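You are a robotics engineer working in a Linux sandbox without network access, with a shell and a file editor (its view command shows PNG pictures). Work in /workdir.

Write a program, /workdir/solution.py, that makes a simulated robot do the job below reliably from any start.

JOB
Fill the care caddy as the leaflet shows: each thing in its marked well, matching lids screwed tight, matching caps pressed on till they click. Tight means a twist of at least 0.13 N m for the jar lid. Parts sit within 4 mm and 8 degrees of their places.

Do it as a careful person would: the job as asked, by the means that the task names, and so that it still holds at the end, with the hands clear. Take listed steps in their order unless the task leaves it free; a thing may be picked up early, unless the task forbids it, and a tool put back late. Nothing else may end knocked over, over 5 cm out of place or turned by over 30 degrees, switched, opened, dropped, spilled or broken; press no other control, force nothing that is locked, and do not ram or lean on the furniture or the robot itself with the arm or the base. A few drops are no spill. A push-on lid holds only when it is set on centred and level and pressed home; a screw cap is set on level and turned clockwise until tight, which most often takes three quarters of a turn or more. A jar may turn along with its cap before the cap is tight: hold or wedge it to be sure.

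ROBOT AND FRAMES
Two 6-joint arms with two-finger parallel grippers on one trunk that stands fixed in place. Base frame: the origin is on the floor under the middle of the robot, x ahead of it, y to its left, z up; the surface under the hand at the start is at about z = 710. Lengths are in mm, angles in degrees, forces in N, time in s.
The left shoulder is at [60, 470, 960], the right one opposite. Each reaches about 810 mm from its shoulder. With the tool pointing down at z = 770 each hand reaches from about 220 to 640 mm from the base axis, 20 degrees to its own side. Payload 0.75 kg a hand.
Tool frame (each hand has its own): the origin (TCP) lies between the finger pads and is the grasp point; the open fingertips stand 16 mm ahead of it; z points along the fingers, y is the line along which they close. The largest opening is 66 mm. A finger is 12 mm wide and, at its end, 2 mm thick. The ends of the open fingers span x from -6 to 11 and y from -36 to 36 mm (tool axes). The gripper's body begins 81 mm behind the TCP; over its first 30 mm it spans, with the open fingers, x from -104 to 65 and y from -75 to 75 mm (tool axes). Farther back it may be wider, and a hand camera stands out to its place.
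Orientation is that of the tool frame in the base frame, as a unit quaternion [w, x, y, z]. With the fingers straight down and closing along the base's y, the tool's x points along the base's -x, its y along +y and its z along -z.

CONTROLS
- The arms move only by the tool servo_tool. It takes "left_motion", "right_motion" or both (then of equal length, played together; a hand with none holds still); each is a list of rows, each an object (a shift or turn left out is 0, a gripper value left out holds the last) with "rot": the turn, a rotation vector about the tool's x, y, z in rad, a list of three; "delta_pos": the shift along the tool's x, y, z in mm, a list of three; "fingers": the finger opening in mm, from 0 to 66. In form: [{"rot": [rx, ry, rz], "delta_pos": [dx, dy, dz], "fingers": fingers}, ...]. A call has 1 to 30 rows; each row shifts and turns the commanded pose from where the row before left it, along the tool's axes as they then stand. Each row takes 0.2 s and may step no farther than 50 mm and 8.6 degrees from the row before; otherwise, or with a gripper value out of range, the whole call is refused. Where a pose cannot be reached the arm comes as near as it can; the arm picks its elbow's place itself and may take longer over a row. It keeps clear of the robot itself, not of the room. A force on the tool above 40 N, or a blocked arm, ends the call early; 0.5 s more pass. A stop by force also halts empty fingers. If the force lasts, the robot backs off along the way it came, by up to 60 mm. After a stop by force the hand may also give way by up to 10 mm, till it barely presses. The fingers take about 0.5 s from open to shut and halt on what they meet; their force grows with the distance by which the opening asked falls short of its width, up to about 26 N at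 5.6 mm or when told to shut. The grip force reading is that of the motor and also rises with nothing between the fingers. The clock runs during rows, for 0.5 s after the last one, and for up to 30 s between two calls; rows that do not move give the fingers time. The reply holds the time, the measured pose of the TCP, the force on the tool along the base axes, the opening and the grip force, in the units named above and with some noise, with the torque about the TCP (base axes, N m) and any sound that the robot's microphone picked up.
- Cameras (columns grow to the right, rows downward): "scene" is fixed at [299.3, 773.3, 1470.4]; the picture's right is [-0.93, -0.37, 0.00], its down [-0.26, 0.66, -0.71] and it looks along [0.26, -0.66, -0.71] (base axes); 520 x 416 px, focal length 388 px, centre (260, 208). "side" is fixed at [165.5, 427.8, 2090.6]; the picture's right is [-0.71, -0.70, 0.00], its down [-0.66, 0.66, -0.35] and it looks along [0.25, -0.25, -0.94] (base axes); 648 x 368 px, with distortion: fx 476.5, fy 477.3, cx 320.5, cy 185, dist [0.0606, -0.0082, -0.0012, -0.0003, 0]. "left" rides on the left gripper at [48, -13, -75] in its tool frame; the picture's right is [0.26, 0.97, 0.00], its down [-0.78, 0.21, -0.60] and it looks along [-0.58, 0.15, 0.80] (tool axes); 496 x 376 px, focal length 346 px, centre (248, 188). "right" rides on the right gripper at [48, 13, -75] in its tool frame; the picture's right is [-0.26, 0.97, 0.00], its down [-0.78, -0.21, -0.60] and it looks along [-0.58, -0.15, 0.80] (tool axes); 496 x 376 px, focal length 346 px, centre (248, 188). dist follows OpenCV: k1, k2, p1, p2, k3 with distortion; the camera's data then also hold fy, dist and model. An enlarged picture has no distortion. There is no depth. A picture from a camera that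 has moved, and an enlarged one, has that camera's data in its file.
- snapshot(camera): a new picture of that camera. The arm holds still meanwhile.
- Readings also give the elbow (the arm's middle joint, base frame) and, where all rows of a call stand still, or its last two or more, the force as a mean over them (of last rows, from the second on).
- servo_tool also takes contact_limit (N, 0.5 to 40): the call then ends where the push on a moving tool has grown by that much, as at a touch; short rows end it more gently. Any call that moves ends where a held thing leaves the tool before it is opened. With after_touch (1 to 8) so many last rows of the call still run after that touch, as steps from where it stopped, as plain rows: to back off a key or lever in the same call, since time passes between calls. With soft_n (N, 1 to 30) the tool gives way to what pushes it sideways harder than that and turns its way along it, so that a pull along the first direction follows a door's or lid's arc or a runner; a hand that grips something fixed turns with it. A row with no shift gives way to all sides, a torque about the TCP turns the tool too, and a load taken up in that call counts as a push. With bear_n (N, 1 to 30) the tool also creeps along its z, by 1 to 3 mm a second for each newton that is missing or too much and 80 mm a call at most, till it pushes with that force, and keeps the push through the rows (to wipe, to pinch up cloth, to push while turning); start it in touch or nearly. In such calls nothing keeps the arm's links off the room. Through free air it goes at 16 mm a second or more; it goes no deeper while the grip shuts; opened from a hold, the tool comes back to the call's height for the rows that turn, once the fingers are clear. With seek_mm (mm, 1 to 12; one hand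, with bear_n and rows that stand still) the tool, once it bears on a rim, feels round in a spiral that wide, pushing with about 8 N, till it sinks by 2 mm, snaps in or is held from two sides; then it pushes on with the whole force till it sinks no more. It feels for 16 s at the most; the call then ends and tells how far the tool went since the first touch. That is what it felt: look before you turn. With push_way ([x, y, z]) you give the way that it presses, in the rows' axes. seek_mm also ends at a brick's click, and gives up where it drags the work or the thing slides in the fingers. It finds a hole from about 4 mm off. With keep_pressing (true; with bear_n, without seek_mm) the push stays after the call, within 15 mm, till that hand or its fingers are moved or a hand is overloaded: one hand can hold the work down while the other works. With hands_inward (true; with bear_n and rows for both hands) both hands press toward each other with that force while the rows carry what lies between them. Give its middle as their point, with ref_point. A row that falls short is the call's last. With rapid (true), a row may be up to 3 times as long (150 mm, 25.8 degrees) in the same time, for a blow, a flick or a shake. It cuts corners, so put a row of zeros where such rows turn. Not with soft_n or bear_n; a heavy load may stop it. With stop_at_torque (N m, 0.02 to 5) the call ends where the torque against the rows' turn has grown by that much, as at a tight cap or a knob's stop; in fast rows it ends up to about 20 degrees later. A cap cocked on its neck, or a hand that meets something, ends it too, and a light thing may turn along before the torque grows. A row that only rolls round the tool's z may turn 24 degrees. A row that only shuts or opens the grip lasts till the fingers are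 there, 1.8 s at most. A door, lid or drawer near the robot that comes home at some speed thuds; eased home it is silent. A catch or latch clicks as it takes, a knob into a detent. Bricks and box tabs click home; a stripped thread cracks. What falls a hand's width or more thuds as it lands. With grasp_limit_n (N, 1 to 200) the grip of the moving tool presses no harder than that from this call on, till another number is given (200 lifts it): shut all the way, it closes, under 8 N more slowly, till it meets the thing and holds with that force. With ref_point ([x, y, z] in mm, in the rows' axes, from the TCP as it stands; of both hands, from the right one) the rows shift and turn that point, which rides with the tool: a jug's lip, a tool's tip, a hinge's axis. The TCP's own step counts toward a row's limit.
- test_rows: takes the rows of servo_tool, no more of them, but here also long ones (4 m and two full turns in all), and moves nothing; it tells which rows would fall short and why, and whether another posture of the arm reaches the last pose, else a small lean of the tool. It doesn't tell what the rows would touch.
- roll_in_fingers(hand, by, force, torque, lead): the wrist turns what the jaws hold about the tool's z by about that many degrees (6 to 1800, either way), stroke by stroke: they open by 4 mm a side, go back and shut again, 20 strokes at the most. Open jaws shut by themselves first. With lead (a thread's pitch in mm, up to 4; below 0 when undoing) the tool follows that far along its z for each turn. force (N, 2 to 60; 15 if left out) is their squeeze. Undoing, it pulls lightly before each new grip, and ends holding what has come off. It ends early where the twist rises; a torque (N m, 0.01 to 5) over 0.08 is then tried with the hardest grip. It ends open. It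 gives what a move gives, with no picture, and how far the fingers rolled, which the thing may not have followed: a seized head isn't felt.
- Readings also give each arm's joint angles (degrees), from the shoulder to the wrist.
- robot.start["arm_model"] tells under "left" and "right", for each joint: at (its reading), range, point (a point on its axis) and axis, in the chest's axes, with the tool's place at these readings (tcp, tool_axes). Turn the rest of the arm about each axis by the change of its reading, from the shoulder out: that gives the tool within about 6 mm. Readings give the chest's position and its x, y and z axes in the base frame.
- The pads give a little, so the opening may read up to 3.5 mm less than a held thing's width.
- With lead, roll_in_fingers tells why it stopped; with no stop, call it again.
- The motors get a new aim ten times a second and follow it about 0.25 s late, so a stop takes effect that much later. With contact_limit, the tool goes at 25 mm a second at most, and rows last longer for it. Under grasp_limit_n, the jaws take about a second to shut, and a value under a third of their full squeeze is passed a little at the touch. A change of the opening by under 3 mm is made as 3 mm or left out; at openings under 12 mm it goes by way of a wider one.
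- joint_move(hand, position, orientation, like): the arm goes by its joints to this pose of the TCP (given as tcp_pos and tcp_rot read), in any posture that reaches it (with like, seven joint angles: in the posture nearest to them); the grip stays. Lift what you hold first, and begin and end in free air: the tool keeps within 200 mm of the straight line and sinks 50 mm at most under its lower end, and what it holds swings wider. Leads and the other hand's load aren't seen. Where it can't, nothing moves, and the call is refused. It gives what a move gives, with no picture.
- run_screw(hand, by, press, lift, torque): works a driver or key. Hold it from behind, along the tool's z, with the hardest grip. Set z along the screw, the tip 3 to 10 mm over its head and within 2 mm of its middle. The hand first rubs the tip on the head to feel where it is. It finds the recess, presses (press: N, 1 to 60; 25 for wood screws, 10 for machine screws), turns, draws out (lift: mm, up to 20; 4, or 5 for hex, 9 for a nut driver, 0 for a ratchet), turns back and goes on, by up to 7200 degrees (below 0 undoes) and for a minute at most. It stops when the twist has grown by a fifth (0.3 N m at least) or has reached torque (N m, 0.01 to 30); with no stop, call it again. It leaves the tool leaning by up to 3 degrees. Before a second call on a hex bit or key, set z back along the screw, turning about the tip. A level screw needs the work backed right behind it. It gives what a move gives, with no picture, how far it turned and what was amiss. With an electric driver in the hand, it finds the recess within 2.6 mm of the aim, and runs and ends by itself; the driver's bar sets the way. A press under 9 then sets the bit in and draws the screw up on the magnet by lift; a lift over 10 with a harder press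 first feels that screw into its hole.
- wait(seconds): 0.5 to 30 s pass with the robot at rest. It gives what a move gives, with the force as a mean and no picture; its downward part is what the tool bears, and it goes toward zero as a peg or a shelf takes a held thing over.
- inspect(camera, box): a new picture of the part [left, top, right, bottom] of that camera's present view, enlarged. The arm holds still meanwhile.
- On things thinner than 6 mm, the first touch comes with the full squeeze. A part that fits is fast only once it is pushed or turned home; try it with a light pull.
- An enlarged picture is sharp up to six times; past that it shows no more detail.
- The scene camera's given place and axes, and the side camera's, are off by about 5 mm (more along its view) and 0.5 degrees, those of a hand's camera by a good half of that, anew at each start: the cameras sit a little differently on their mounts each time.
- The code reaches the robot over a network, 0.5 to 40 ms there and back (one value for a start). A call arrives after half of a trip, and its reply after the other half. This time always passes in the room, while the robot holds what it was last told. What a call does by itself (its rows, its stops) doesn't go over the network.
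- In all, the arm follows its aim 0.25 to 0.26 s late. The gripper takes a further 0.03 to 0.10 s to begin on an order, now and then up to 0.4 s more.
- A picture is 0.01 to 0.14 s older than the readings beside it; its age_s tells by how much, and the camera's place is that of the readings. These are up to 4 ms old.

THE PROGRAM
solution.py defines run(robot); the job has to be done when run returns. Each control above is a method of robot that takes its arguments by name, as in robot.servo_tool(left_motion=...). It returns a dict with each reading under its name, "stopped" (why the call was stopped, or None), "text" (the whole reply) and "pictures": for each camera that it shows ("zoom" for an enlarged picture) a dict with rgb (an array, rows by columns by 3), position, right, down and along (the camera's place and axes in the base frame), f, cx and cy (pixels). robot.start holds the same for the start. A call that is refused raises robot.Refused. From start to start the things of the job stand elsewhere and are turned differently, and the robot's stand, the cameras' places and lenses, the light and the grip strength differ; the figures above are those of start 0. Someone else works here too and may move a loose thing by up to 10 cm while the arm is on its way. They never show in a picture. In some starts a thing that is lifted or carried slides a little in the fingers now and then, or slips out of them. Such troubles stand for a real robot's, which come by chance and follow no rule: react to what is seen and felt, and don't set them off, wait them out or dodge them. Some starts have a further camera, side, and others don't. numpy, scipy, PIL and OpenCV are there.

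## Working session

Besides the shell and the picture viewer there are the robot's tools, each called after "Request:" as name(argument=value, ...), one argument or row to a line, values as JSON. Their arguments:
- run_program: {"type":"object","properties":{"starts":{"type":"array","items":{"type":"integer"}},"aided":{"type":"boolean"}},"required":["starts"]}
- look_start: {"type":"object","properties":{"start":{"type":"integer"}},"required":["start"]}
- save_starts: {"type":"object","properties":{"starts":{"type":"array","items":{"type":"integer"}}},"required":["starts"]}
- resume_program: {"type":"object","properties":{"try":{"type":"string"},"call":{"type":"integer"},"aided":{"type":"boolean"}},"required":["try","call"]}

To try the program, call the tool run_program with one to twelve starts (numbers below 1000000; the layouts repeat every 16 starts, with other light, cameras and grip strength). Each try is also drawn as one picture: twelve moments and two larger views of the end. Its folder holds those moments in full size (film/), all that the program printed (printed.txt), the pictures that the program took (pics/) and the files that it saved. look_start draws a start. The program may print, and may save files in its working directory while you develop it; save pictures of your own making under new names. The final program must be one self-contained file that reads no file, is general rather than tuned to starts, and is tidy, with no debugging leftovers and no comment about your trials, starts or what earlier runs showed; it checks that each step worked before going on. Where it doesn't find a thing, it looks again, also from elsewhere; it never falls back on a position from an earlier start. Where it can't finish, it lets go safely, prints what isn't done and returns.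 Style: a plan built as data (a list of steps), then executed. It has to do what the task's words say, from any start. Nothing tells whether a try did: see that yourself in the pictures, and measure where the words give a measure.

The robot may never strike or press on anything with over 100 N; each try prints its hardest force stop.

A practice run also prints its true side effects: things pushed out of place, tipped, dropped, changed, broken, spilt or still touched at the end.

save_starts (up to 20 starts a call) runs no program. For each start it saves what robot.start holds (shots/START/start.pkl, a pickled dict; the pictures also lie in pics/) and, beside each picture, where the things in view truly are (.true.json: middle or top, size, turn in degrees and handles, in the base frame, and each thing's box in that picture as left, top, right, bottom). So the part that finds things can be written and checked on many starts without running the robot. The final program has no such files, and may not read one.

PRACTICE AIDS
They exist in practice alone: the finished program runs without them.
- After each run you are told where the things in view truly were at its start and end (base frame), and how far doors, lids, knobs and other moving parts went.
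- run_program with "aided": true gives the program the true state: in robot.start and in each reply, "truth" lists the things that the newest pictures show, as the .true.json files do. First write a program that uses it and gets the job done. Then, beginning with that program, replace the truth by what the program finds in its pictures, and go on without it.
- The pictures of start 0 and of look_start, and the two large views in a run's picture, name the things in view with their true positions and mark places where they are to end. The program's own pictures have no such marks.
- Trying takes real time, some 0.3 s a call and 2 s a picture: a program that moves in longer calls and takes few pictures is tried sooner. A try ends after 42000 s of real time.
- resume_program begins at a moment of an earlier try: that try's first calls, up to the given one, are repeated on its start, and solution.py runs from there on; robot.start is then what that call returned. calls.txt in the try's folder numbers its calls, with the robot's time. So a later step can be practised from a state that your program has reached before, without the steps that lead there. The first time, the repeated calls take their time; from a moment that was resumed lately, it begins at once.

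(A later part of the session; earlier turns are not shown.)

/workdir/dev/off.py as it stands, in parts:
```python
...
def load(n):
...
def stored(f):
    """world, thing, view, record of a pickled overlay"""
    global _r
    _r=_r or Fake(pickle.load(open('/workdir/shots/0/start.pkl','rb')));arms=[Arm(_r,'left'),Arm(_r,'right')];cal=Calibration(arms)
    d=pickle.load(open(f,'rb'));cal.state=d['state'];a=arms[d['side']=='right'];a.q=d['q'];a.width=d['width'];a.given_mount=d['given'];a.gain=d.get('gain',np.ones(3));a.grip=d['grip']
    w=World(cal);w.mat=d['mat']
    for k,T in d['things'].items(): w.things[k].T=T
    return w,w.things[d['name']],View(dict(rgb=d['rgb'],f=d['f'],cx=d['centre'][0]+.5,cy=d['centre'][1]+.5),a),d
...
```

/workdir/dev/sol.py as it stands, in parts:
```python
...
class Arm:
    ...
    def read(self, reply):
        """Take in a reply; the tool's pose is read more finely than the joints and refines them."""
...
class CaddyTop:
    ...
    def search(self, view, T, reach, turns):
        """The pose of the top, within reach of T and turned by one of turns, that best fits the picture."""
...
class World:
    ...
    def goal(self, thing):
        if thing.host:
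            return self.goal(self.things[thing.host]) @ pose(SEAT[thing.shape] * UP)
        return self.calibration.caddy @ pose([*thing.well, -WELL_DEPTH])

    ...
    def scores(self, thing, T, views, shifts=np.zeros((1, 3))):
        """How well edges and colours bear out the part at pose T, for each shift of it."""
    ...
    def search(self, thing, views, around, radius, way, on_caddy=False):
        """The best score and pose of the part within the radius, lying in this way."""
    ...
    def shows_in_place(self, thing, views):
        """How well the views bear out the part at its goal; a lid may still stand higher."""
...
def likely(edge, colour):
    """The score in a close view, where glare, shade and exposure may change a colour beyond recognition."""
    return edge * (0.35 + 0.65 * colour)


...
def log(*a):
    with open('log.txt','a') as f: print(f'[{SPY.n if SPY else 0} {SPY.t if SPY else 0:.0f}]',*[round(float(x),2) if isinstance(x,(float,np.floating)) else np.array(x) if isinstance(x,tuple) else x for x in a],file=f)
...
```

```bash
cd /workdir && cat dev/hooks.py dev/e9.py dev/e11.py dev/build.py; cat dev/mont.py
```

```text
import pickle, time, os
np.set_printoptions(precision=2, suppress=True, linewidth=200, legacy='1.25')
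class Spy:
    """counts calls, keeps the last truth"""
    def __init__(s, robot, n=0): s.r=robot; s.start=robot.start; s.Refused=robot.Refused; s.n=n; s.truth=None; s.t=0
    def __getattr__(s, name):
        def call(**kw):
            rep=getattr(s.r,name)(**kw); s.n+=1
            s.t=rep.get('time_s',s.t)
            if rep.get('truth'): s.truth=rep['truth']
            if rep.get('stopped'): log('STOPPED',name,rep['stopped'])
            for l in rep['text'].splitlines():
                if l.startswith('heard'): log('SOUND',l,rep.get('heard'))
            return rep
        return call
SPY=None
def log(*a):
    with open('log.txt','a') as f: print(f'[{SPY.n if SPY else 0} {SPY.t if SPY else 0:.0f}]',*[round(float(x),2) if isinstance(x,(float,np.floating)) else np.array(x) if isinstance(x,tuple) else x for x in a],file=f)
def trace(tag,arm,target,*a):
    T=arm.tool@arm.grip
    log('  ',tag,'off',(T-target)[:3,3],'rot',np.degrees(rot_vector(T[:3,:3]@target[:3,:3].T)),'F',arm.force,'M',arm.moment,'lag',arm.lag,'w',arm.width,*a)
def draw(world,thing,T,view,tag):
    if SPY is None: return
    _,_,px,_=world.outline(thing,T,view); im=np.ascontiguousarray(view.rgb[...,::-1]).copy()
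    for p in px: cv2.circle(im,np.int32(np.round(p)),0,(0,255,255),-1)
    cv2.putText(im,f'{SPY.n} {thing.name} {tag}',(4,14),0,.5,(255,255,255))
    os.makedirs('d',exist_ok=True); cv2.imwrite(f'd/{SPY.n:04d}_{tag}.jpg',im,[1,90])
    pickle.dump(dict(name=thing.name,T=T,tag=tag,side=view.arm.side,q=view.q,width=view.width,rgb=view.raw,f=view.f,centre=view.centre,state=world.calibration.state,
        given=view.arm.given_mount,gain=view.arm.gain,things={k:t.T for k,t in world.things.items()},mat=world.mat,truth=SPY.truth,grip=view.arm.grip),open(f'd/{SPY.n:04d}_{tag}.pkl','wb'))
def save(job,tag=''):
    c=job.calibration
    pickle.dump(dict(state=c.state,P=c.P,mat=job.world.mat,things={k:(t.T,t.done) for k,t in job.world.things.items()},
        arms=[(a.gain,a.lag,a.given_mount,a.load and a.load.name,a.grip,a.reply) for a in job.arms]),open(f'state{SPY.n}.pkl','wb'))
    log('SAVE',SPY.n,tag)
def begin(robot,resume=None):
    """resume=(try,call)"""
    global SPY
    SPY=Spy(robot,resume[1] if resume else 0)
    if not resume: return Job(SPY)
    d=pickle.load(open(f'/workdir/runs/{resume[0]}/state{resume[1]}.pkl','rb'))
    SPY.start=pickle.load(open('/workdir/shots/0/start.pkl','rb')); job=Job(SPY)
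    job.caddy_lost=False;job.drawn=True;job.calibration.state=d['state'];job.calibration.P=d['P'];job.world.mat=d['mat']
    for k,(T,done) in d['things'].items(): job.world.things[k].T=T;job.world.things[k].done=job.world.things[k].placed=done
    for a,(cast,lag,mount,load,grip,reply) in zip(job.arms,d['arms']):
        a.gain,a.lag,a.given_mount,a.load,a.grip=(cast if len(cast)==3 else np.ones(3)),lag,mount,load and job.world.things[load],grip
        a.read(robot.start if a.side+'_tcp_pos' in robot.start else reply)
    return job
def run(robot):
    job=begin(robot,RESUME)
    if RESUME or job.attempt("taking stock", job.take_stock):
        job.work(PLAN)
    job.attempt("withdrawing", job.withdraw)
    print("Not done: " + ", ".join(job.undone) if job.undone else "The caddy is filled.")
import random
DROPS=[4]
_travel=Scout.travel
def travel(self,arm,goal,fingers=None):
    if arm.load and DROPS[0] and not self.troubled and random.random()<0.14:
        DROPS[0]-=1
        def follow(route,**kw):
            del arm.follow
            arm.follow(route[:max(1,int(len(route)*random.uniform(.15,1)))],**kw)
            log('FORCED DROP',arm.load.name,(arm.tool@arm.grip)[:3,3])
            arm.set_fingers(arm.width+8);arm.set_fingers(0);arm.stopped='forced drop';return False
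        arm.follow=follow
    return _travel(self,arm,goal,fingers)
Scout.travel=travel
def run(robot):
    random.seed(int(robot.start['pictures']['left']['rgb'].sum()))
    job=begin(robot,RESUME)
    if RESUME or job.attempt("taking stock", job.take_stock):
        job.work(PLAN)
    job.attempt("withdrawing", job.withdraw)
    print("Not done: " + ", ".join(job.undone) if job.undone else "The caddy is filled.")
import glob,sys,shutil
s='\n\n'.join(open(f).read().rstrip('\n')+'\n' for f in sorted(glob.glob('/workdir/src/*.py')))
h=open('/workdir/dev/hooks.py').read()
open('/workdir/dev/sol.py','w').write(s+'\n\n'+h)
if sys.argv[1:]==['final']: open('/workdir/solution.py','w').write(''.join(l for l in s.splitlines(True) if not l.rstrip().endswith('#dbg')))
elif sys.argv[1:]: open('/workdir/solution.py','w').write(s+'\n\n'+h+'\n\n'+(f'RESUME=({sys.argv[2]!r},{sys.argv[3]})' if sys.argv[2:] else 'RESUME=None')+'\n'+open(sys.argv[1]).read())
print(len(s.splitlines()),'lines')
import sys,cv2,numpy as np
def mont(ims,cols,out,scale=1):
    ims=[cv2.imread(i) if isinstance(i,str) else i for i in ims]
    ims=[i for i in ims if i is not None]
    ims=[cv2.resize(i,None,fx=scale,fy=scale,interpolation=cv2.INTER_CUBIC if scale>1 else cv2.INTER_AREA) for i in ims]
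    h=max(i.shape[0] for i in ims);w=max(i.shape[1] for i in ims)
    rows=(len(ims)+cols-1)//cols
    M=np.zeros((rows*h,cols*w,3),np.uint8)
    for k,i in enumerate(ims):
        M[k//cols*h:k//cols*h+i.shape[0],k%cols*w:k%cols*w+i.shape[1]]=i
    cv2.imwrite(out,M)
if __name__=='__main__':
    mont(sys.argv[4:],int(sys.argv[2]),sys.argv[1],float(sys.argv[3]))
```

```bash
cd /workdir && D=runs/029_start115/d; python3 dev/mont.py v/a.png 3 1 $D/0417_check.jpg $D/0426_grip.jpg $D/0431_grip.jpg $D/0448_place.jpg $D/0462_place.jpg $D/0599_place.jpg $D/0703_grip.jpg $D/0715_grip.jpg $D/1781_place.jpg; sed -n 303,368p runs/029_start115/log.txt
```

```text
[413 601] SAVE 413 teal lid
[413 601] hop teal lid right lean -35.0 open 58.0 None 7.88
[413 601] travel left 0 0 11
[414 607] travel right 0 0 11
[417 611]    caddy None 0 [0 0] [513.79  45.82 -90.21]
[417 611] check teal lid 0.56 [0.59 0.91] [-0.51  0.03 -0.38] [-0.    0.01  0.28]
[419 614]       in [ 0.47  0.92 -0.32] 2.9
[420 615]       in [-0.73 -0.42 -0.9 ] 3.2
[421 616]       in [-0.09 -0.56  0.47] 1.3
[422 616]       in [ 0.59 -0.49 -0.34] 1.5
[422 616] at grasp [ 0.59 -0.49 -0.34] 1.5
[424 619] closed 36.0 38 30.6 [-0.7  -1.92 -1.71]
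[426 620] grip 0.61 foot [-0.61 -0.16  1.69] turn [-0.05 -0.   -0.01] w 36.0
[427 622] travel right 840 48 11
[431 632]    held [0.73 0.61 0.61 0.55]
[431 632] grip 0.61 foot [-1.79 -0.65  0.21] turn [-0.03 -0.15  0.1 ] w 36.0
[431 632]    caddy True 0 [200.   182.     0.85] [513.52  46.02 -90.17]
[433 634]       sink [-0.32  0.49 19.31] 3.6 4.3
[434 635]       sink [ 0.91  3.48 19.53] 4.0 4.3
[435 636]       sink [-1.69  0.06 12.2 ] 1.7 4.3
[436 636]       sink [-1.78 -0.15  8.52] 3.5 4.3
[437 637]       sink [0.04 1.34 7.14] 3.0 4.3
[438 638]       sink [1.92 2.58 7.55] 3.8 4.3
[439 639]       sink [1.99 2.48 7.53] 6.3 4.3
[440 640]       sink [1.73 2.11 7.16] 5.4 4.3
[441 640]       sink [1.25 1.26 7.34] 7.4 4.3
[442 641]       sink [0.25 0.2  7.14] 10.8 4.3
[442 641]    lowered off [0.25 0.2  7.14] rot [-0.11  0.13  0.04] F [-5.9 -6.5 10.8] M [ 0.22  0.13 -0.15] lag [-0.24  1.28  2.09 -0.24  0.11 -0.76] w 36.0
[443 644] turned 15.17 of 30 M [ 0.16 -0.1   0.04] F [11.3 12.3 -3.5] off [2.98 2.02 0.22] 36.0
[448 650]    caddy True 0 [353.   315.     0.13] [513.29  45.99 -90.17]
[448 650] in place teal lid 0.16 [0.18 0.8 ] [0.25 2.78 2.46] 0.33
[448 650] TROUBLE teal lid it does not sit in its place
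[452 655] travel right 0 0 11
[453 661] travel left 0 0 11
[456 666]    caddy True 0 [1166.    977.      0.33] [513.42  46.06 -90.18]
[456 666] travel left 0 0 11
[459 670]    caddy True 0 [1101.    875.      0.69] [513.43  46.08 -90.19]
[459 670] travel left 0 0 11
[462 673]    caddy True 0 [891.   700.     1.24] [513.48  46.06 -90.19]
[462 673] in place teal lid 0.34 [0.39 0.8 ] [2.57 0.25 1.15] 0.21
[462 673] stroke left 0.0 240
[462 673] travel left 0 0 11
[465 679]    caddy True 0 [324.   287.     0.61] [513.49  45.98 -90.19]
[467 682]       in [1.77 1.02 0.08] 4.2
[468 683]       in [2.02 1.71 2.68] 5.9
[469 684]       in [3.7  1.55 2.5 ] 6.2
[470 684]       in [4.19 1.04 3.99] 7.7
[471 685]       in [4.97 0.98 2.48] 9.5
[472 686]       in [4.84 1.05 2.12] 9.1
[472 686] at grasp [4.84 1.05 2.12] 9.1
[474 688]       in [0.4  0.17 0.93] 4.9
[475 689]       in [2.99 0.66 0.88] 6.3
[476 690]       in [ 2.81 -0.19  2.94] 7.0
[477 691]       in [ 3.22 -1.53  3.79] 8.2
[478 692]       in [ 3.54 -1.91  3.3 ] 10.0
[479 692]       in [ 3.17 -1.74  3.09] 11.2
[479 692] at grasp [ 3.17 -1.74  3.09] 11.2
[481 695]       in [-1.01 -2.17 -0.89] 1.1
[482 696]       in [ 0.03 -1.93  2.65] 2.2
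[483 696]       in [ 0.39 -2.07  1.93] 2.7
[484 697]       in [-2.5   1.52 -1.31] 2.4
[485 698]       in [-0.64  0.56 -1.48] 2.3
[485 698] at grasp [-0.64  0.56 -1.48] 2.3
[487 700] closed 29.9 38 31.4 [ 0.16  1.33 -1.54]
[490 705] TROUBLE teal lid the fingers missed it
[494 710] stroke left 0.0 240
```

View /workdir/v/a.png

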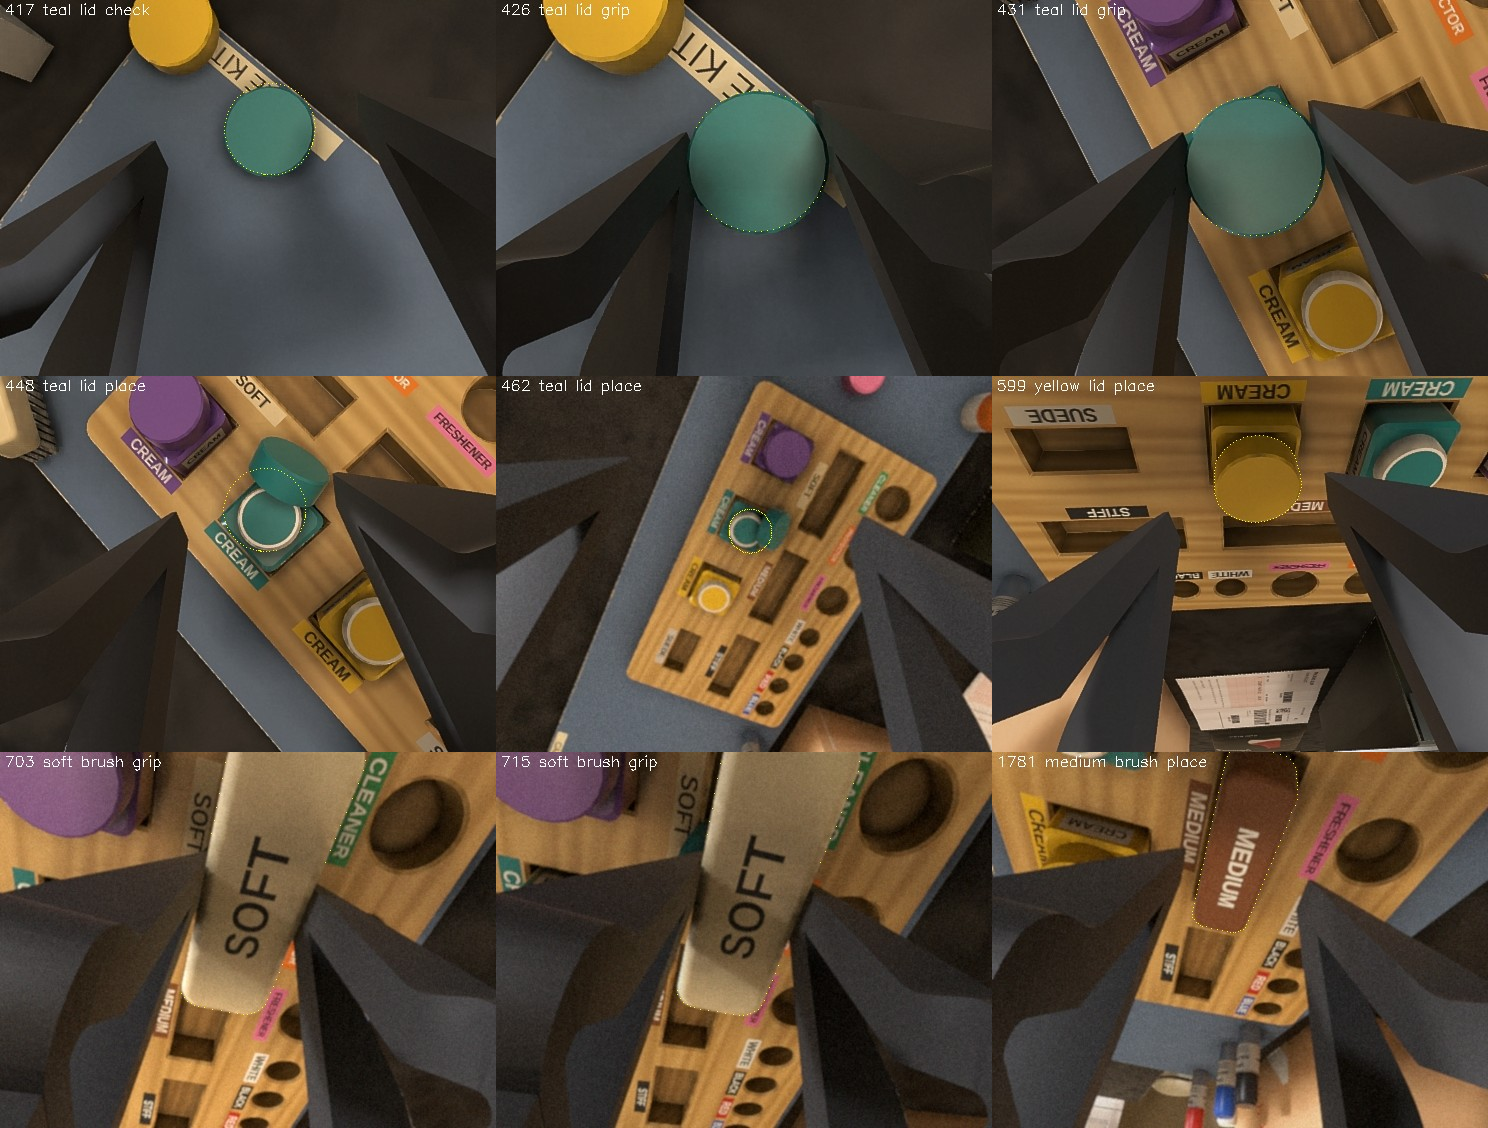

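```bash
cd /workdir && cat > dev/t50.py <<'E'
import re,glob
for f in sorted(glob.glob('runs/02[0-9]_*/log.txt')):
    L=open(f).read().splitlines(); hop=None; low=None
    for i,l in enumerate(L):
        m=re.search(r'hop (\w+) lid (\w+) lean (\S+) open \S+ (None|\[.*\]) (\S+)',l)
        if m: hop=m
        elif ' hop ' in l: hop=None
        if hop and 'lowered' in l: low=l
        if hop and low and 'turned' in l:
            nxt=next((x for x in L[i:i+6] if 'in place' in x),'')
            print(f[5:-8],hop[1],hop[2],hop[3],hop[5],'| low',re.search(r'off (\[.*?\])',low)[1],'|',re.search(r'turned (\S+ of \S+)',l)[1],re.search(r'off (\[.*?\])',l)[1],'|',re.sub(r'.*lid ','',nxt))
            low=None
E
python3 dev/t50.py | cut -c1-190
```

```text
020_start1 purple right -45.0 11.93 | low [-0.11 -0.64  3.62] | 5.28 of 30 [1.47 1.15 0.1 ] | 0.7 [0.73 0.94] [0.83 0.74 4.68] 0.09
020_start1 teal right -30.0 6.27 | low [1.15 1.71 4.16] | 19.98 of 30 [ 0.92  0.75 -0.01] | 0.64 [0.66 0.95] [0.55 1.29 1.53] 0.21
020_start1 yellow right 15.0 4.01 | low [0.74 1.34 4.98] | 69.96 of 70 [-0.18 -0.31 -0.49] | 0.53 [0.57 0.88] [0.07 0.14 4.8 ] 0.37
020_start14 purple left -0.0 2.06 | low [-1.    0.52  5.57] | 244.17 of 245 [ 1.29 -0.95 -2.6 ] | 0.63 [0.67 0.91] [0.1  0.03 3.05] 0.33
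020_start14 teal right -35.0 7.77 | low [0.78 0.64 2.85] | 25.0 of 30 [1.36 1.83 0.6 ] | 0.64 [0.68 0.93] [-1.17 -1.11 10.74] 0.16
020_start14 yellow right 15.0 3.86 | low [0.44 0.94 4.88] | 69.8 of 70 [ 0.24  0.3  -0.28] | 0.59 [0.63 0.89] [0.11 0.41 5.17] 0.1
020_start7 purple left 0.0 2.14 | low [ 1.06 -0.77  4.97] | 209.52 of 240 [ 0.56  0.62 -1.64] | 0.58 [0.63 0.89] [ 0.62 -0.78  3.46] 0.33
020_start7 teal right -11.5 4.68 | low [0.32 0.94 4.36] | 30.13 of 30 [ 0.79  0.18 -0.19] | 0.74 [0.77 0.95] [0.78 0.97 0.41] 0.35
020_start7 yellow right 5.0 2.62 | low [1.06 1.21 4.91] | 139.99 of 140 [-0.08 -0.04 -1.47] | 0.61 [0.65 0.92] [0.04 0.56 3.93] 0.45
020_start9 purple left -30.0 5.55 | low [-1.49 -0.51  2.1 ] | 244.16 of 245 [ 2.65 -1.43 -1.79] | 0.75 [0.78 0.94] [ 1.51  0.8  -1.06] 0.81
020_start9 teal left 0.0 2.03 | low [ 1.37 -0.36  5.23] | 239.83 of 240 [ 0.41 -0.86 -1.8 ] | 0.63 [0.67 0.91] [ 0.8  -0.57  3.39] 0.08
020_start9 yellow left 5.0 2.1 | low [-0.56  0.44  5.49] | 244.9 of 245 [ 0.11 -0.7  -2.28] | 0.56 [0.59 0.92] [-0.17  0.08  3.2 ] 0.08
021_start17 purple right -35.0 8.89 | low [0.56 1.29 2.47] | 4.71 of 30 [1.28 1.87 0.08] | 0.66 [0.68 0.95] [1.   1.06 2.84] 0.34
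021_start17 teal right -25.0 5.25 | low [-0.5   2.3   8.45] | 29.88 of 30 [ 0.32 -1.55 -3.46] | 0.72 [0.74 0.95] [0.39 0.12 1.17] 0.01
021_start17 yellow right 10.0 3.57 | low [0.74 1.29 4.63] | 89.91 of 90 [ 0.58  0.4  -0.41] | 0.58 [0.6  0.93] [0.13 0.12 4.74] 0.13
021_start18 purple left -25.0 6.44 | low [0.53 0.19 4.71] | 119.9 of 120 [-1.45 -0.65 -0.76] | 0.74 [0.77 0.95] [ 0.2  -0.26 -0.69] 0.24
021_start18 teal right -30.0 6.22 | low [0.52 0.75 3.48] | 29.89 of 30 [ 0.39  0.25 -0.28] | 0.64 [0.68 0.92] [-0.03  1.02  3.15] 0.09
021_start18 yellow right 5.0 3.11 | low [0.87 0.5  5.13] | 75.06 of 75 [ 0.77  0.32 -0.32] | 0.64 [0.67 0.94] [0.   0.32 4.42] 0.22
021_start27 purple left 15.0 3.78 | low [ 0.92 -0.09  4.44] | 244.98 of 245 [ 0.02 -0.88 -2.12] | 0.6 [0.66 0.86] [ 0.65 -0.45  3.05] 0.26
021_start27 teal left 5.0 2.15 | low [ 0.71 -0.83  5.19] | 239.87 of 240 [-0.41  0.11 -2.34] | 0.65 [0.71 0.87] [ 0.21 -0.1   3.12] 0.43
021_start27 yellow right 15.0 4.28 | low [0.75 0.68 4.54] | 29.98 of 30 [1.47 0.67 0.06] | 0.56 [0.59 0.94] [0.16 0.15 4.6 ] 0.38
021_start29 purple left 15.0 3.71 | low [ 0.35 -0.51  5.02] | 244.62 of 245 [ 0.4   0.44 -2.  ] | 0.6 [0.66 0.85] [ 0.36 -0.34  2.96] 0.32
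021_start29 teal left 5.0 2.2 | low [ 1.33 -0.96  4.94] | 239.8 of 240 [-0.58  0.62 -2.05] | 0.62 [0.68 0.86] [ 0.14 -0.06  3.18] 0.22
021_start29 yellow right -20.0 5.18 | low [0.18 1.07 3.22] | 24.57 of 30 [ 1.26  0.04 -0.3 ] | 0.68 [0.73 0.91] [0.57 0.48 2.84] 0.15
021_start31 purple right 0.0 1.82 | low [-2.48  1.    7.27] | 245.24 of 245 [ 1.79  1.54 -6.63] | 0.65 [0.71 0.87] [-0.25 -0.53  4.13] 0.18
021_start31 teal right -0.0 1.91 | low [ 1.5  -0.55  4.37] | 245.18 of 245 [ 0.64  0.9  -1.93] | 0.64 [0.71 0.83] [ 0.43 -0.75  2.83] 0.31
021_start31 yellow right -0.0 1.92 | low [-0.58  0.51  5.18] | 239.82 of 240 [ 0.78 -0.01 -2.26] | 0.64 [0.67 0.92] [0.01 0.14 2.62] 0.08
021_start36 purple left -15.0 2.9 | low [ 1.75 -0.67  5.27] | 239.76 of 240 [-0.19 -0.08 -2.5 ] | 0.59 [0.61 0.94] [-0.48  0.25  3.51] 0.12
021_start36 teal left -30.0 7.12 | low [1.26 0.05 4.17] | 130.13 of 130 [-0.51 -0.05 -1.4 ] | 0.76 [0.8  0.93] [ 1.07 -2.02 -0.05] 0.24
021_start36 yellow left 0.0 2.17 | low [ 0.69 -0.71  4.59] | 239.76 of 240 [ 0.37 -0.25 -1.78] | 0.6 [0.64 0.91] [ 0.42 -1.28  1.93] 0.04
024_start22 purple left -30.01 6.88 | low [-0.22  1.79  8.47] | 109.42 of 110 [ 1.63 -0.73 -2.35] | 0.71 [0.75 0.93] [ 0.77 -0.75 -0.1 ] 0.29
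024_start22 teal right -13.24 4.65 | low [-0.32  1.19  3.97] | 29.18 of 30 [1.5  0.28 0.03] | 0.73 [0.76 0.95] [0.73 0.43 2.05] 0.2
024_start22 yellow right 5.0 2.96 | low [-1.18 -1.01  5.5 ] | 85.05 of 85 [ 0.74  1.03 -0.69] | 0.61 [0.64 0.94] [-0.37 -0.28  4.23] 0.46
024_start24 purple left 5.0 2.2 | low [-0.98  0.11  5.1 ] | 245.09 of 245 [ 1.26 -0.45 -1.99] | 0.61 [0.67 0.87] [0.08 0.16 3.25] 0.25
024_start24 teal left 4.99 2.16 | low [ 0.56 -0.78  4.81] | 240.14 of 240 [-0.08  0.31 -1.7 ] | 0.65 [0.71 0.86] [ 0.01 -0.04  2.92] 0.24
024_start24 yellow right -7.1 4.02 | low [-0.2   0.93  5.09] | 34.89 of 35 [1.23 0.49 0.01] | 0.72 [0.75 0.94] [0.96 0.64 3.04] 0.43
024_start26 purple left 5.0 2.7 | low [-0.53 -0.54  4.6 ] | 244.78 of 245 [ 0.99  0.01 -2.09] | 0.62 [0.67 0.88] [ 0.22 -0.11  3.26] 0.27
024_start26 teal right -14.49 4.6 | low [0.04 1.03 2.88] | 24.79 of 30 [0.22 0.46 0.09] | 0.69 [0.71 0.95] [0.22 0.26 1.49] 0.09
024_start26 yellow right 5.01 2.69 | low [-0.16  0.87  5.1 ] | 125.44 of 125 [ 0.49 -0.38 -1.02] | 0.62 [0.65 0.93] [0.36 0.43 3.81] 0.42
024_start37 purple left -0.0 2.0 | low [-0.44 -0.26  4.9 ] | 244.81 of 245 [ 0.76 -0.72 -2.4 ] | 0.61 [0.65 0.91] [ 0.04 -0.34  3.07] 0.33
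024_start37 teal left -30.0 7.34 | low [ 1.32 -1.13  4.1 ] | 135.24 of 135 [-0.52  0.4  -1.11] | 0.74 [0.78 0.92] [ 1.17 -1.86 -0.17] 0.3
024_start37 yellow left 4.99 2.13 | low [ 1.92 -0.36  8.73] | 244.95 of 245 [-0.27 -3.84 -0.97] | 0.54 [0.58 0.91] [-0.82  0.21  4.25] 0.16
024_start41 purple left -30.0 5.55 | low [ 0.43 -0.81  2.18] | 244.65 of 245 [ 1.67 -0.74 -2.06] | 0.75 [0.79 0.93] [ 1.96 -0.64 -1.33] 0.24
024_start41 teal left 0.0 2.03 | low [-0.13 -0.11  5.6 ] | 239.6 of 240 [ 1.2  -0.93 -2.69] | 0.62 [0.68 0.87] [ 0.7  -0.58  3.23] 0.05
024_start41 yellow left -0.01 2.1 | low [-0.12 -2.15  8.76] | 244.87 of 245 [-0.67  0.97 -5.76] | 0.58 [0.63 0.89] [-0.08  0.06  2.24] 0.12
029_start105 purple left -30.0 5.37 | low [ 0.1  -0.67  2.36] | 244.49 of 245 [ 1.36 -0.55 -1.99] | 0.67 [0.8  0.75] [ 0.86  0.35 -1.88] 0.07
029_start105 teal left 0.0 2.03 | low [-0.08  0.34  5.22] | 240.06 of 240 [ 0.63 -1.37 -1.75] | 0.61 [0.7  0.79] [ 0.42 -0.33  3.41] 0.2
029_start105 yellow left 5.0 2.18 | low [0.09 0.14 5.21] | 244.85 of 245 [-0.31 -0.4  -2.02] | 0.56 [0.64 0.82] [-0.09  0.1   3.12] 0.25
029_start107 purple left 15.01 3.91 | low [0.15 0.54 4.9 ] | 244.85 of 245 [ 0.18 -0.61 -2.27] | 0.59 [0.64 0.87] [-0.17  0.25  2.82] 0.26
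029_start107 teal left 5.0 2.17 | low [-0.11 -0.34  5.34] | 244.82 of 245 [ 0.63 -0.23 -2.31] | 0.65 [0.72 0.86] [ 0.56 -0.22  3.43] 0.37
029_start107 yellow right 15.01 4.35 | low [-0.08  0.58  4.84] | 29.85 of 30 [ 1.26  0.43 -0.16] | 0.6 [0.62 0.95] [0.41 0.59 4.7 ] 0.28
029_start110 teal right -35.0 7.8 | low [0.54 1.54 3.08] | 24.86 of 30 [1.21 0.85 0.07] | 0.72 [0.75 0.93] [0.55 0.78 4.47] 0.23
029_start110 yellow right 14.99 3.87 | low [-0.35  0.32  5.3 ] | 69.64 of 70 [ 0.23 -0.01 -0.69] | 0.6 [0.63 0.92] [-0.64 -0.23  5.05] 0.11
029_start115 purple left -0.0 2.08 | low [0.6  0.13 8.37] | 240.07 of 240 [-0.63 -0.59 -5.79] | 0.59 [0.63 0.92] [ 0.05 -0.13  3.24] 0.07
029_start115 teal right -35.0 7.88 | low [0.25 0.2  7.14] | 15.17 of 30 [2.98 2.02 0.22] | 0.16 [0.18 0.8 ] [0.25 2.78 2.46] 0.33
029_start115 yellow right 15.0 4.17 | low [0.78 0.39 4.14] | 69.92 of 70 [-0.06  0.33 -0.28] | 0.63 [0.66 0.93] [-0.23  0.28  5.12] 0.31
029_start119 purple left 0.0 2.14 | low [ 0.79 -0.39  4.7 ] | 239.89 of 240 [ 0.92 -0.97 -2.43] | 0.6 [0.63 0.92] [ 0.61 -0.84  2.74] 0.22
029_start119 teal right -11.69 4.63 | low [0.66 0.94 3.53] | 29.68 of 30 [ 1.47 -0.17 -0.03] | 0.75 [0.77 0.94] [0.4  0.85 1.04] 0.18
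029_start119 yellow right 5.0 2.58 | low [0.46 0.71 5.21] | 144.87 of 145 [ 0.37  0.05 -1.74] | 0.54 [0.56 0.95] [0.33 0.45 3.95] 0.34
029_start19 purple left -0.0 2.08 | low [ 0.41 -0.45  4.65] | 240.25 of 240 [ 0.9  -0.52 -1.98] | 0.63 [0.66 0.93] [ 0.8  -0.73  3.36] 0.33
029_start19 teal right -35.0 8.0 | low [-0.03  1.49  2.61] | 15.14 of 30 [0.85 1.05 0.29] | 0.65 [0.68 0.93] [0.11 0.27 3.65] 0.7
029_start19 yellow right 15.0 4.21 | low [0.37 1.14 4.95] | 64.96 of 65 [ 0.17 -0.29 -0.22] | 0.57 [0.6  0.94] [-0.2   0.04  4.77] 0.38
029_start28 purple left 15.01 3.39 | low [-0.35 -0.28  4.88] | 239.88 of 240 [ 0.89 -0.36 -1.9 ] | 0.59 [0.64 0.88] [ 0.83 -0.59  3.14] 0.33
029_start28 teal right -20.0 5.13 | low [0.67 2.06 7.55] | 14.9 of 30 [-1.54 -1.42 -1.65] | 0.62 [0.64 0.95] [-0.86  0.08  3.  ] 0.19
029_start28 yellow right 5.0 2.61 | low [0.98 0.78 4.83] | 144.83 of 145 [-0.11 -1.09 -1.03] | 0.57 [0.59 0.94] [ 0.12 -0.16  3.74] 0.32
029_start39 purple left -30.01 7.91 | low [ 0.21 -0.7   3.89] | 105.18 of 105 [ 1.79  0.39 -0.45] | 0.73 [0.76 0.94] [ 0.95 -1.71 -0.61] 0.42
029_start39 teal right -11.69 4.65 | low [1.11 1.3  3.05] | 30.31 of 30 [1.03 0.1  0.29] | 0.74 [0.77 0.95] [0.29 0.73 1.59] 0.17
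029_start39 yellow right 5.0 2.59 | low [0.81 0.4  5.22] | 139.62 of 140 [ 0.09  0.31 -0.75] | 0.61 [0.63 0.95] [-0.11  0.55  4.1 ] 0.37
```

```bash
cd /workdir; grep -n "purple lid\|pink cap\|FORCED\|leaning" runs/029_start110/log.txt | head -60 | cut -c1-200; ls runs/029_start110/d/*found.jpg
```

```text
51:[135 188] find purple lid 0.68 [ 467.71 -175.46  723.24] [0. 0. 1.]
56:[135 188] find pink cap 0.76 [524.72 279.78 728.57] [-0.  0.  1.]
224:[315 424] SAVE 315 purple lid
225:[315 424] hop purple lid right lean 5.0 open 58.0 [280.   0. 710.] 7.68
229:[319 437] check purple lid 0.52 [0.56 0.88] [ 0.39 -0.03 -0.06] [ 0.01 -0.01 -0.28]
247:[342 462] check purple lid 0.76 [0.8  0.93] [0.41 0.69 0.21] [ 0.01 -0.01 -0.49]
248:[342 462] hop purple lid left lean -0.0 open 58.0 None 2.07
252:[346 474] check purple lid 0.7 [0.76 0.89] [-0.32 -1.51  1.02] [-0.01 -0.01 -0.1 ]
270:[366 494] FORCED DROP purple lid [433.1  135.72 799.06]
271:[368 497] TROUBLE purple lid the left arm was stopped: forced drop
278:[382 514] in place purple lid 0.47 [0.54 0.79] [1.11 1.43 6.37] 0.16
288:[395 532] TROUBLE purple lid the fingers missed it
298:[412 551] TROUBLE purple lid the fingers missed it
308:[429 569] TROUBLE purple lid the fingers missed it
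318:[446 588] TROUBLE purple lid the fingers missed it
328:[463 608] TROUBLE purple lid the fingers missed it
755:[985 1286] FORCED DROP blue dauber [ 553.57 -230.95  757.3 ]
1012:[1272 1576] SAVE 1272 pink cap
1013:[1272 1576] hop pink cap left lean 25.0 open 51.0 None 3.42
1016:[1275 1581] check pink cap 0.69 [0.73 0.91] [-0.86 -0.84  0.09] [0.02 0.01 0.27]
1025:[1286 1594] FORCED DROP pink cap [577.23 113.06 840.9 ]
1026:[1288 1596] TROUBLE pink cap the left arm was stopped: forced drop
1033:[1299 1608] in place pink cap 0.03 [0.09 0.04] [-0.13  0.89  0.05] 0.27
1034:[1299 1608] find pink cap 0.49 [557.1  105.72 759.61] [-0.  1. -0.]
1035:[1299 1608] TROUBLE pink cap no hand can take it there
1036:[1301 1618] TROUBLE pink cap no hand can take it there
1037:[1303 1627] TROUBLE pink cap no hand can take it there
1038:[1305 1635] TROUBLE pink cap no hand can take it there
1039:[1307 1644] TROUBLE pink cap no hand can take it there
1049:[1322 1673] in place purple lid 0.35 [0.42 0.74] [-0.58  3.04 -0.54] 0.37
1063:[1322 1673] SAVE 1322 purple lid
1074:[1336 1696] TROUBLE purple lid the fingers missed it
1084:[1353 1716] TROUBLE purple lid the fingers missed it
1094:[1370 1734] TROUBLE purple lid the fingers missed it
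1105:[1388 1754] TROUBLE purple lid the fingers missed it
1115:[1405 1773] TROUBLE purple lid the fingers missed it
1125:[1422 1792] TROUBLE purple lid the fingers missed it
1126:[1422 1792] SAVE 1422 pink cap
1127:[1426 1797] TROUBLE pink cap no hand can take it there
1128:[1428 1806] TROUBLE pink cap no hand can take it there
1129:[1430 1816] TROUBLE pink cap no hand can take it there
1130:[1432 1825] TROUBLE pink cap no hand can take it there
1131:[1434 1834] TROUBLE pink cap no hand can take it there
1132:[1436 1843] TROUBLE pink cap no hand can take it there
1142:[1451 1877] in place purple lid 0.35 [0.43 0.73] [-0.87  2.81  0.48] 0.28
runs/029_start110/d/1001_found.jpg
runs/029_start110/d/1299_found.jpg
```

```bash
cd /workdir && D=runs/029_start110/d; ls $D | grep -E "^(038|129|132|145)" | tr '\n' ' '; python3 dev/mont.py v/a.png 3 1 $D/0382_place.jpg $D/1299_found.jpg $D/1322_place.jpg; sed -n 278,289p runs/029_start110/log.txt
```

```text
0382_place.jpg 0382_place.pkl 1299_found.jpg 1299_found.pkl 1299_place.jpg 1299_place.pkl 1322_place.jpg 1322_place.pkl 1451_place.jpg 1451_place.pkl [382 514] in place purple lid 0.47 [0.54 0.79] [1.11 1.43 6.37] 0.16
[382 514] stroke left 0.0 240
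[382 514] travel left 0 0 11
[385 520]    caddy True 0 [182.  157.    1.4] [510.62  49.16 -90.29]
[387 523]       in [ 0.58  0.29 -0.32] 3.7
[388 524]       in [0.05 0.3  0.01] 2.7
[389 524]       in [ 0.98  1.29 -0.19] 3.2
[390 525]       in [ 0.64  1.4  -0.55] 3.9
[390 525] at grasp [ 0.64  1.4  -0.55] 3.9
[392 527] closed 29.8 38 33.0 [ 0.54  1.42 -0.74]
[395 532] TROUBLE purple lid the fingers missed it
[399 536] stroke left 0.0 245
```

View /workdir/v/a.png

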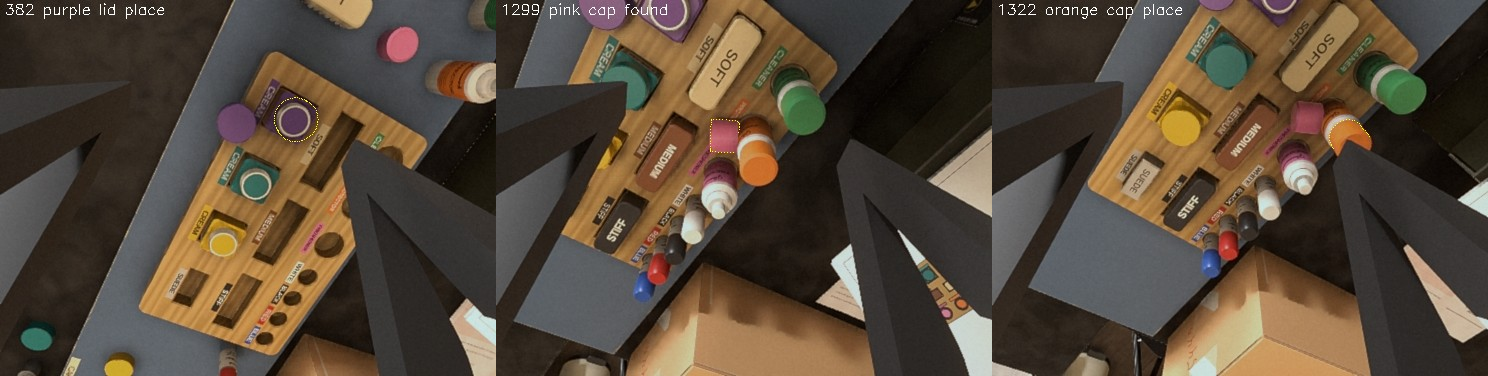

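```bash
cd /workdir && cat dev/off.py; cat src/1_geometry.py | sed -n 1,110p
```

```text
import sys,pickle,time,json,glob,os
sys.path.insert(0,'/workdir/dev')
from sol import *
from mont import mont
np.set_printoptions(precision=2, suppress=True, linewidth=170)
class Fake:
    def __init__(s,start): s.start=start
def load(n):
    run=f'011_start{n}' if n<8 else f'012_start{n}'
    start,log,state=pickle.load(open(f'/workdir/runs/{run}/log.pkl','rb'))
    r=Fake(start);arms=[Arm(r,'left'),Arm(r,'right')];views=[];cal=Calibration(arms);cal.state=state
    for side,q,w,pic,tag in log:
        a=arms[side=='right'];a.q=q;a.width=w;views.append(View(pic,a));views[-1].tag=tag
    for a in arms: cal.balance(a,[v for v in views if v.arm is a and v.tag=='cal'])
    for v in views: v.develop()
    return r,arms,cal,views
def truth(n):
    out={}
    for f in sorted(glob.glob(f'/workdir/shots/{n}/pics/*.true.json')):
        for t in json.load(open(f))['things']:
            out[(t['name'],tuple(t.get('centre',t.get('top'))))]=t
    return list(out.values())
_r=None
def stored(f):
    """world, thing, view, record of a pickled overlay"""
    global _r
    _r=_r or Fake(pickle.load(open('/workdir/shots/0/start.pkl','rb')));arms=[Arm(_r,'left'),Arm(_r,'right')];cal=Calibration(arms)
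    d=pickle.load(open(f,'rb'));cal.state=d['state'];a=arms[d['side']=='right'];a.q=d['q'];a.width=d['width'];a.given_mount=d['given'];a.gain=d.get('gain',np.ones(3));a.grip=d['grip']
    w=World(cal);w.mat=d['mat']
    for k,T in d['things'].items(): w.things[k].T=T
    return w,w.things[d['name']],View(dict(rgb=d['rgb'],f=d['f'],cx=d['centre'][0]+.5,cy=d['centre'][1]+.5),a),d
def survey(run):
    """arms, calibration and the first views of a run, from its saved pictures"""
    global _r
    from PIL import Image
    _r=_r or Fake(pickle.load(open('/workdir/shots/0/start.pkl','rb')));arms=[Arm(_r,'left'),Arm(_r,'right')];cal=Calibration(arms)
    d=pickle.load(open(min(glob.glob(f'{run}/state*.pkl'),key=lambda f:int(f.split('state')[-1][:-4])),'rb'))
    for a,x in zip(arms,d['arms']): a.given_mount=x[2]
    lines=open(f'{run}/log.txt').read().split('] find ')[0].splitlines()
    n=sum(' caddy ' in l for l in lines)
    files=sorted((f for f in glob.glob(f'{run}/pics/*.json') if not f.endswith('true.json') and '/000_' not in f),key=lambda f:int(os.path.basename(f).split('_')[0]))
    last=[l for l in lines if ' caddy ' in l][-1]; place=np.array([float(x) for x in last.split('[')[-1].strip(' ]').split()])
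    recs=[]
    for f in files[:n]:
        p=json.load(open(f));p['rgb']=np.array(Image.open(f[:-4]+'png').convert('RGB'));a=arms['right' in os.path.basename(f)]
        recs.append((a,a.joints_for(camera_pose(p)@inverse(a.given_mount))[0],p))
    cal.state=np.r_[d['state'][:30],place];views=[]
    for a,q,p in recs: a.q=q;a.width=66;views.append(View(p,a))
    for a in arms:
        mine=[v for v in views if v.arm is a]
        for k,v in enumerate(mine): v.tag='cal' if k<(9 if a.side=='left' else 8) else 'wide'
        cal.balance(a,[v for v in mine if v.tag=='cal'])
    for v in views: v.develop()
    return arms,cal,views,d
"""Fill the sneaker care caddy as its leaflet shows.

The hands calibrate themselves on the caddy, find the parts by fitting their shapes to the
pictures of the hand cameras, and then work through PLAN.  Lengths are in mm, angles in degrees.
"""
import math
from collections import namedtuple
from functools import cached_property
from itertools import product, takewhile

import cv2
import numpy as np
from scipy.ndimage import gaussian_filter1d
from scipy.spatial.transform import Rotation
from scipy.stats import trim_mean


# ---------------------------------------------------------------- geometry

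UP = np.array([0.0, 0.0, 1.0])


class Trouble(Exception):
    """Something did not go as meant; the step may be tried again."""


def norm(v, axis=-1):
    return np.sqrt(np.sum(np.square(v), axis=axis))


def unit(v):
    return np.asarray(v) / (norm(v)[..., None] + 1e-12)


def rot(vector):
    """Rotation matrix of a rotation vector in radians."""
    return cv2.Rodrigues(np.asarray(vector, float))[0]


def rot_vector(R):
    return Rotation.from_matrix(R).as_rotvec()


def rot_x(angle):
    c, s = math.cos(math.radians(angle)), math.sin(math.radians(angle))
    return np.array([[1, 0, 0], [0, c, -s], [0, s, c]])


def rot_y(angle):
    c, s = math.cos(math.radians(angle)), math.sin(math.radians(angle))
    return np.array([[c, 0, s], [0, 1, 0], [-s, 0, c]])


def rot_z(angle):
    c, s = math.cos(math.radians(angle)), math.sin(math.radians(angle))
    return np.array([[c, -s, 0], [s, c, 0], [0, 0, 1]])


def pose(position=(0, 0, 0), R=None):
    T = np.eye(4)
    T[:3, 3] = position
    if R is not None:
        T[:3, :3] = R
    return T


def inverse(T):
    return pose(-T[:3, :3].T @ T[:3, 3], T[:3, :3].T)


def apply(T, points):
    return np.asarray(points) @ T[:3, :3].T + T[:3, 3]


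def shifted(T, offset):
    return pose(T[:3, 3] + offset, T[:3, :3])


def nudged(T, step):
    """T moved by a small step (shift, rotation vector) in its own axes."""
    return T @ pose(step[:3], rot(step[3:]))


def step_between(A, B):
    D = inverse(A) @ B
    return np.r_[D[:3, 3], rot_vector(D[:3, :3])]


def alike(A, B, shift, turn):
    """Whether two poses differ by less than that shift and that turn."""
    step = step_between(A, B)
    return norm(step[:3]) < shift and math.degrees(norm(step[3:])) < turn


def blend(A, B, share):
    turn = rot_vector(A[:3, :3].T @ B[:3, :3])
    return pose(A[:3, 3] + share * (B[:3, 3] - A[:3, 3]), A[:3, :3] @ rot(share * turn))


def heading(v):
    return math.degrees(math.atan2(v[1], v[0]))


def angle_between(a, b):
    return math.degrees(math.acos(np.clip(unit(a) @ unit(b), -1, 1)))


def pointing(yaw, lean=0.0):
    """Tool axes for fingers that point down and lean forward along the heading yaw."""
    return rot_z(yaw) @ rot_y(180 - lean)
```

```bash
cd /workdir && cat > dev/t51.py <<'E'
from off import *
# neck-paleness with lid on / off
def bare(w,lid,views):
    host=w.things[lid.host]; shape=host.shape; T=w.goal(host); tot=0;area=0;own=0
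    T0,lid.T=lid.T,None
    a=np.radians(np.arange(0,360,10)); ring=np.c_[14.3*np.cos(a),14.3*np.sin(a),0*a+44.7]
    out=[]
    e,c=w.scores(host,T,views); 
    lid.T=T0
    return e[0],c[0]
rows=[]
for f in sorted(glob.glob('/workdir/runs/029_*/d/*_place.pkl')+glob.glob('/workdir/runs/024_start[24]*/d/*_place.pkl')):
    d=pickle.load(open(f,'rb'))
    if not d['name'].endswith('lid'): continue
    w,t,v,d=stored(f)
    s=w.shows_in_place(t,[v]); e1=w.last
    e,c=bare(w,t,[v])
    rows.append((s-likely(e,c),s,likely(e,c),e1[0],e,f[14:],d['name']))
rows.sort()
for r in rows[:22]: print(np.round(r[:5],2),*r[5:])
print(len(rows),np.percentile([r[4] for r in rows],[5,50,90,97]))
E
cd dev && python3 t51.py
```

```text
[-0.25  0.16  0.41  0.18  0.5 ] 029_start115/d/0448_place.pkl teal lid
[-0.07  0.51  0.59  0.58  0.7 ] 029_start110/d/0382_place.pkl purple lid
[-0.05  0.28  0.33  0.31  0.39] 029_start115/d/0462_place.pkl teal lid
[0.28 0.34 0.07 0.36 0.08] 029_start115/d/0687_place.pkl yellow lid
[0.29 0.38 0.09 0.45 0.13] 024_start24/d/0645_place.pkl yellow lid
[0.32 0.4  0.08 0.47 0.11] 024_start24/d/0626_place.pkl yellow lid
[0.32 0.43 0.11 0.45 0.14] 029_start115/d/0668_place.pkl yellow lid
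[0.34 0.43 0.09 0.45 0.12] 029_start107/d/0650_place.pkl yellow lid
[0.34 0.43 0.09 0.47 0.12] 024_start22/d/0584_place.pkl yellow lid
[0.34 0.43 0.09 0.48 0.11] 029_start19/d/0622_place.pkl yellow lid
[0.35 0.43 0.08 0.5  0.11] 029_start19/d/0603_place.pkl yellow lid
[0.35 0.45 0.1  0.47 0.12] 029_start19/d/0640_place.pkl yellow lid
[0.36 0.5  0.14 0.59 0.19] 029_start105/d/0738_place.pkl yellow lid
[0.36 0.47 0.11 0.48 0.13] 029_start119/d/0613_place.pkl yellow lid
[0.36 0.48 0.12 0.63 0.19] 029_start105/d/0502_place.pkl purple lid
[0.36 0.53 0.17 0.59 0.21] 024_start41/d/0652_place.pkl yellow lid
[0.36 0.47 0.11 0.49 0.13] 029_start115/d/0633_place.pkl yellow lid
[0.36 0.45 0.09 0.47 0.11] 029_start107/d/0670_place.pkl yellow lid
[0.37 0.46 0.1  0.57 0.14] 024_start24/d/0339_place.pkl purple lid
[0.37 0.54 0.17 0.61 0.2 ] 024_start41/d/0671_place.pkl yellow lid
[0.37 0.5  0.13 0.62 0.18] 024_start24/d/0363_place.pkl purple lid
[0.37 0.52 0.15 0.66 0.22] 029_start105/d/0520_place.pkl purple lid
164 [0.09 0.14 0.24 0.28]
```

```bash
cd /workdir && grep -n "FORCED\|find fresh\|find black d\|leaning" runs/029_start105/log.txt runs/029_start28/log.txt | cut -c1-170; ls runs/029_start105/d/*found.jpg runs/029_start28/d/*found.jpg; ls runs/029_start105/ runs/029_start105/film
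```

```text
runs/029_start105/log.txt:47:[137 192] find freshener bottle 0.33 [514.2  646.85 726.21] [ 0.  1. -0.]
runs/029_start105/log.txt:64:[137 192] find black dauber 0.3 [598.21 -60.62 754.9 ] [-0.  0.  1.]
runs/029_start105/log.txt:72:[147 238] leaning 0.22 0.21
runs/029_start105/log.txt:143:[244 380] FORCED DROP pink cap [ 296.02 -117.35  763.6 ]
runs/029_start105/log.txt:480:[653 985] FORCED DROP yellow lid [293.76 -13.41 785.9 ]
runs/029_start105/log.txt:931:[1181 1686] FORCED DROP freshener bottle [409.43 300.07 827.37]
runs/029_start105/log.txt:939:[1194 1702] leaning 0.22 0.11
runs/029_start105/log.txt:940:[1194 1702] find freshener bottle 0.22 None None
runs/029_start105/log.txt:996:[1276 1804] leaning 0.43 0.3
runs/029_start105/log.txt:997:[1276 1804] find freshener bottle 0.43 [495.22 696.22 726.95] [ 0.  1. -0.]
runs/029_start28/log.txt:47:[135 198] find freshener bottle 0.55 [466.74 362.29 763.58] [0. 0. 1.]
runs/029_start28/log.txt:64:[135 198] find black dauber 0.42 [ 546.05 -239.59  754.86] [ 0. -0.  1.]
runs/029_start28/log.txt:191:[279 408] FORCED DROP yellow jar [ 297.09 -109.69  754.81]
runs/029_start28/log.txt:679:[888 1257] FORCED DROP black dauber [ 584.28 -124.57  769.88]
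runs/029_start28/log.txt:688:[904 1275] leaning 0.42 0.44
runs/029_start28/log.txt:689:[904 1275] find black dauber 0.42 [ 656.08 -114.11  723.64] [ 0.12  0.99 -0.06]
runs/029_start105/d/0229_found.jpg
runs/029_start105/d/0261_found.jpg
runs/029_start105/d/0669_found.jpg
runs/029_start105/d/1276_found.jpg
runs/029_start28/d/0180_found.jpg
runs/029_start28/d/0295_found.jpg
runs/029_start28/d/0324_found.jpg
runs/029_start28/d/0904_found.jpg
runs/029_start105/:
calls.txt
d
film
film.png
log.txt
pics
printed.txt
solution.py
state1011.pkl
state1043.pkl
state1074.pkl
state1107.pkl
state1140.pkl
state1284.pkl
state1324.pkl
state1393.pkl
state261.pkl
state318.pkl
state377.pkl
state436.pkl
state520.pkl
state638.pkl
state758.pkl
state790.pkl
state823.pkl
state886.pkl
state919.pkl
state977.pkl

runs/029_start105/film:
00_0s.png
01_51s.png
02_101s.png
03_170s.png
04_296s.png
05_474s.png
06_731s.png
07_911s.png
08_1131s.png
09_1401s.png
10_1722s.png
11_2049s.png
```

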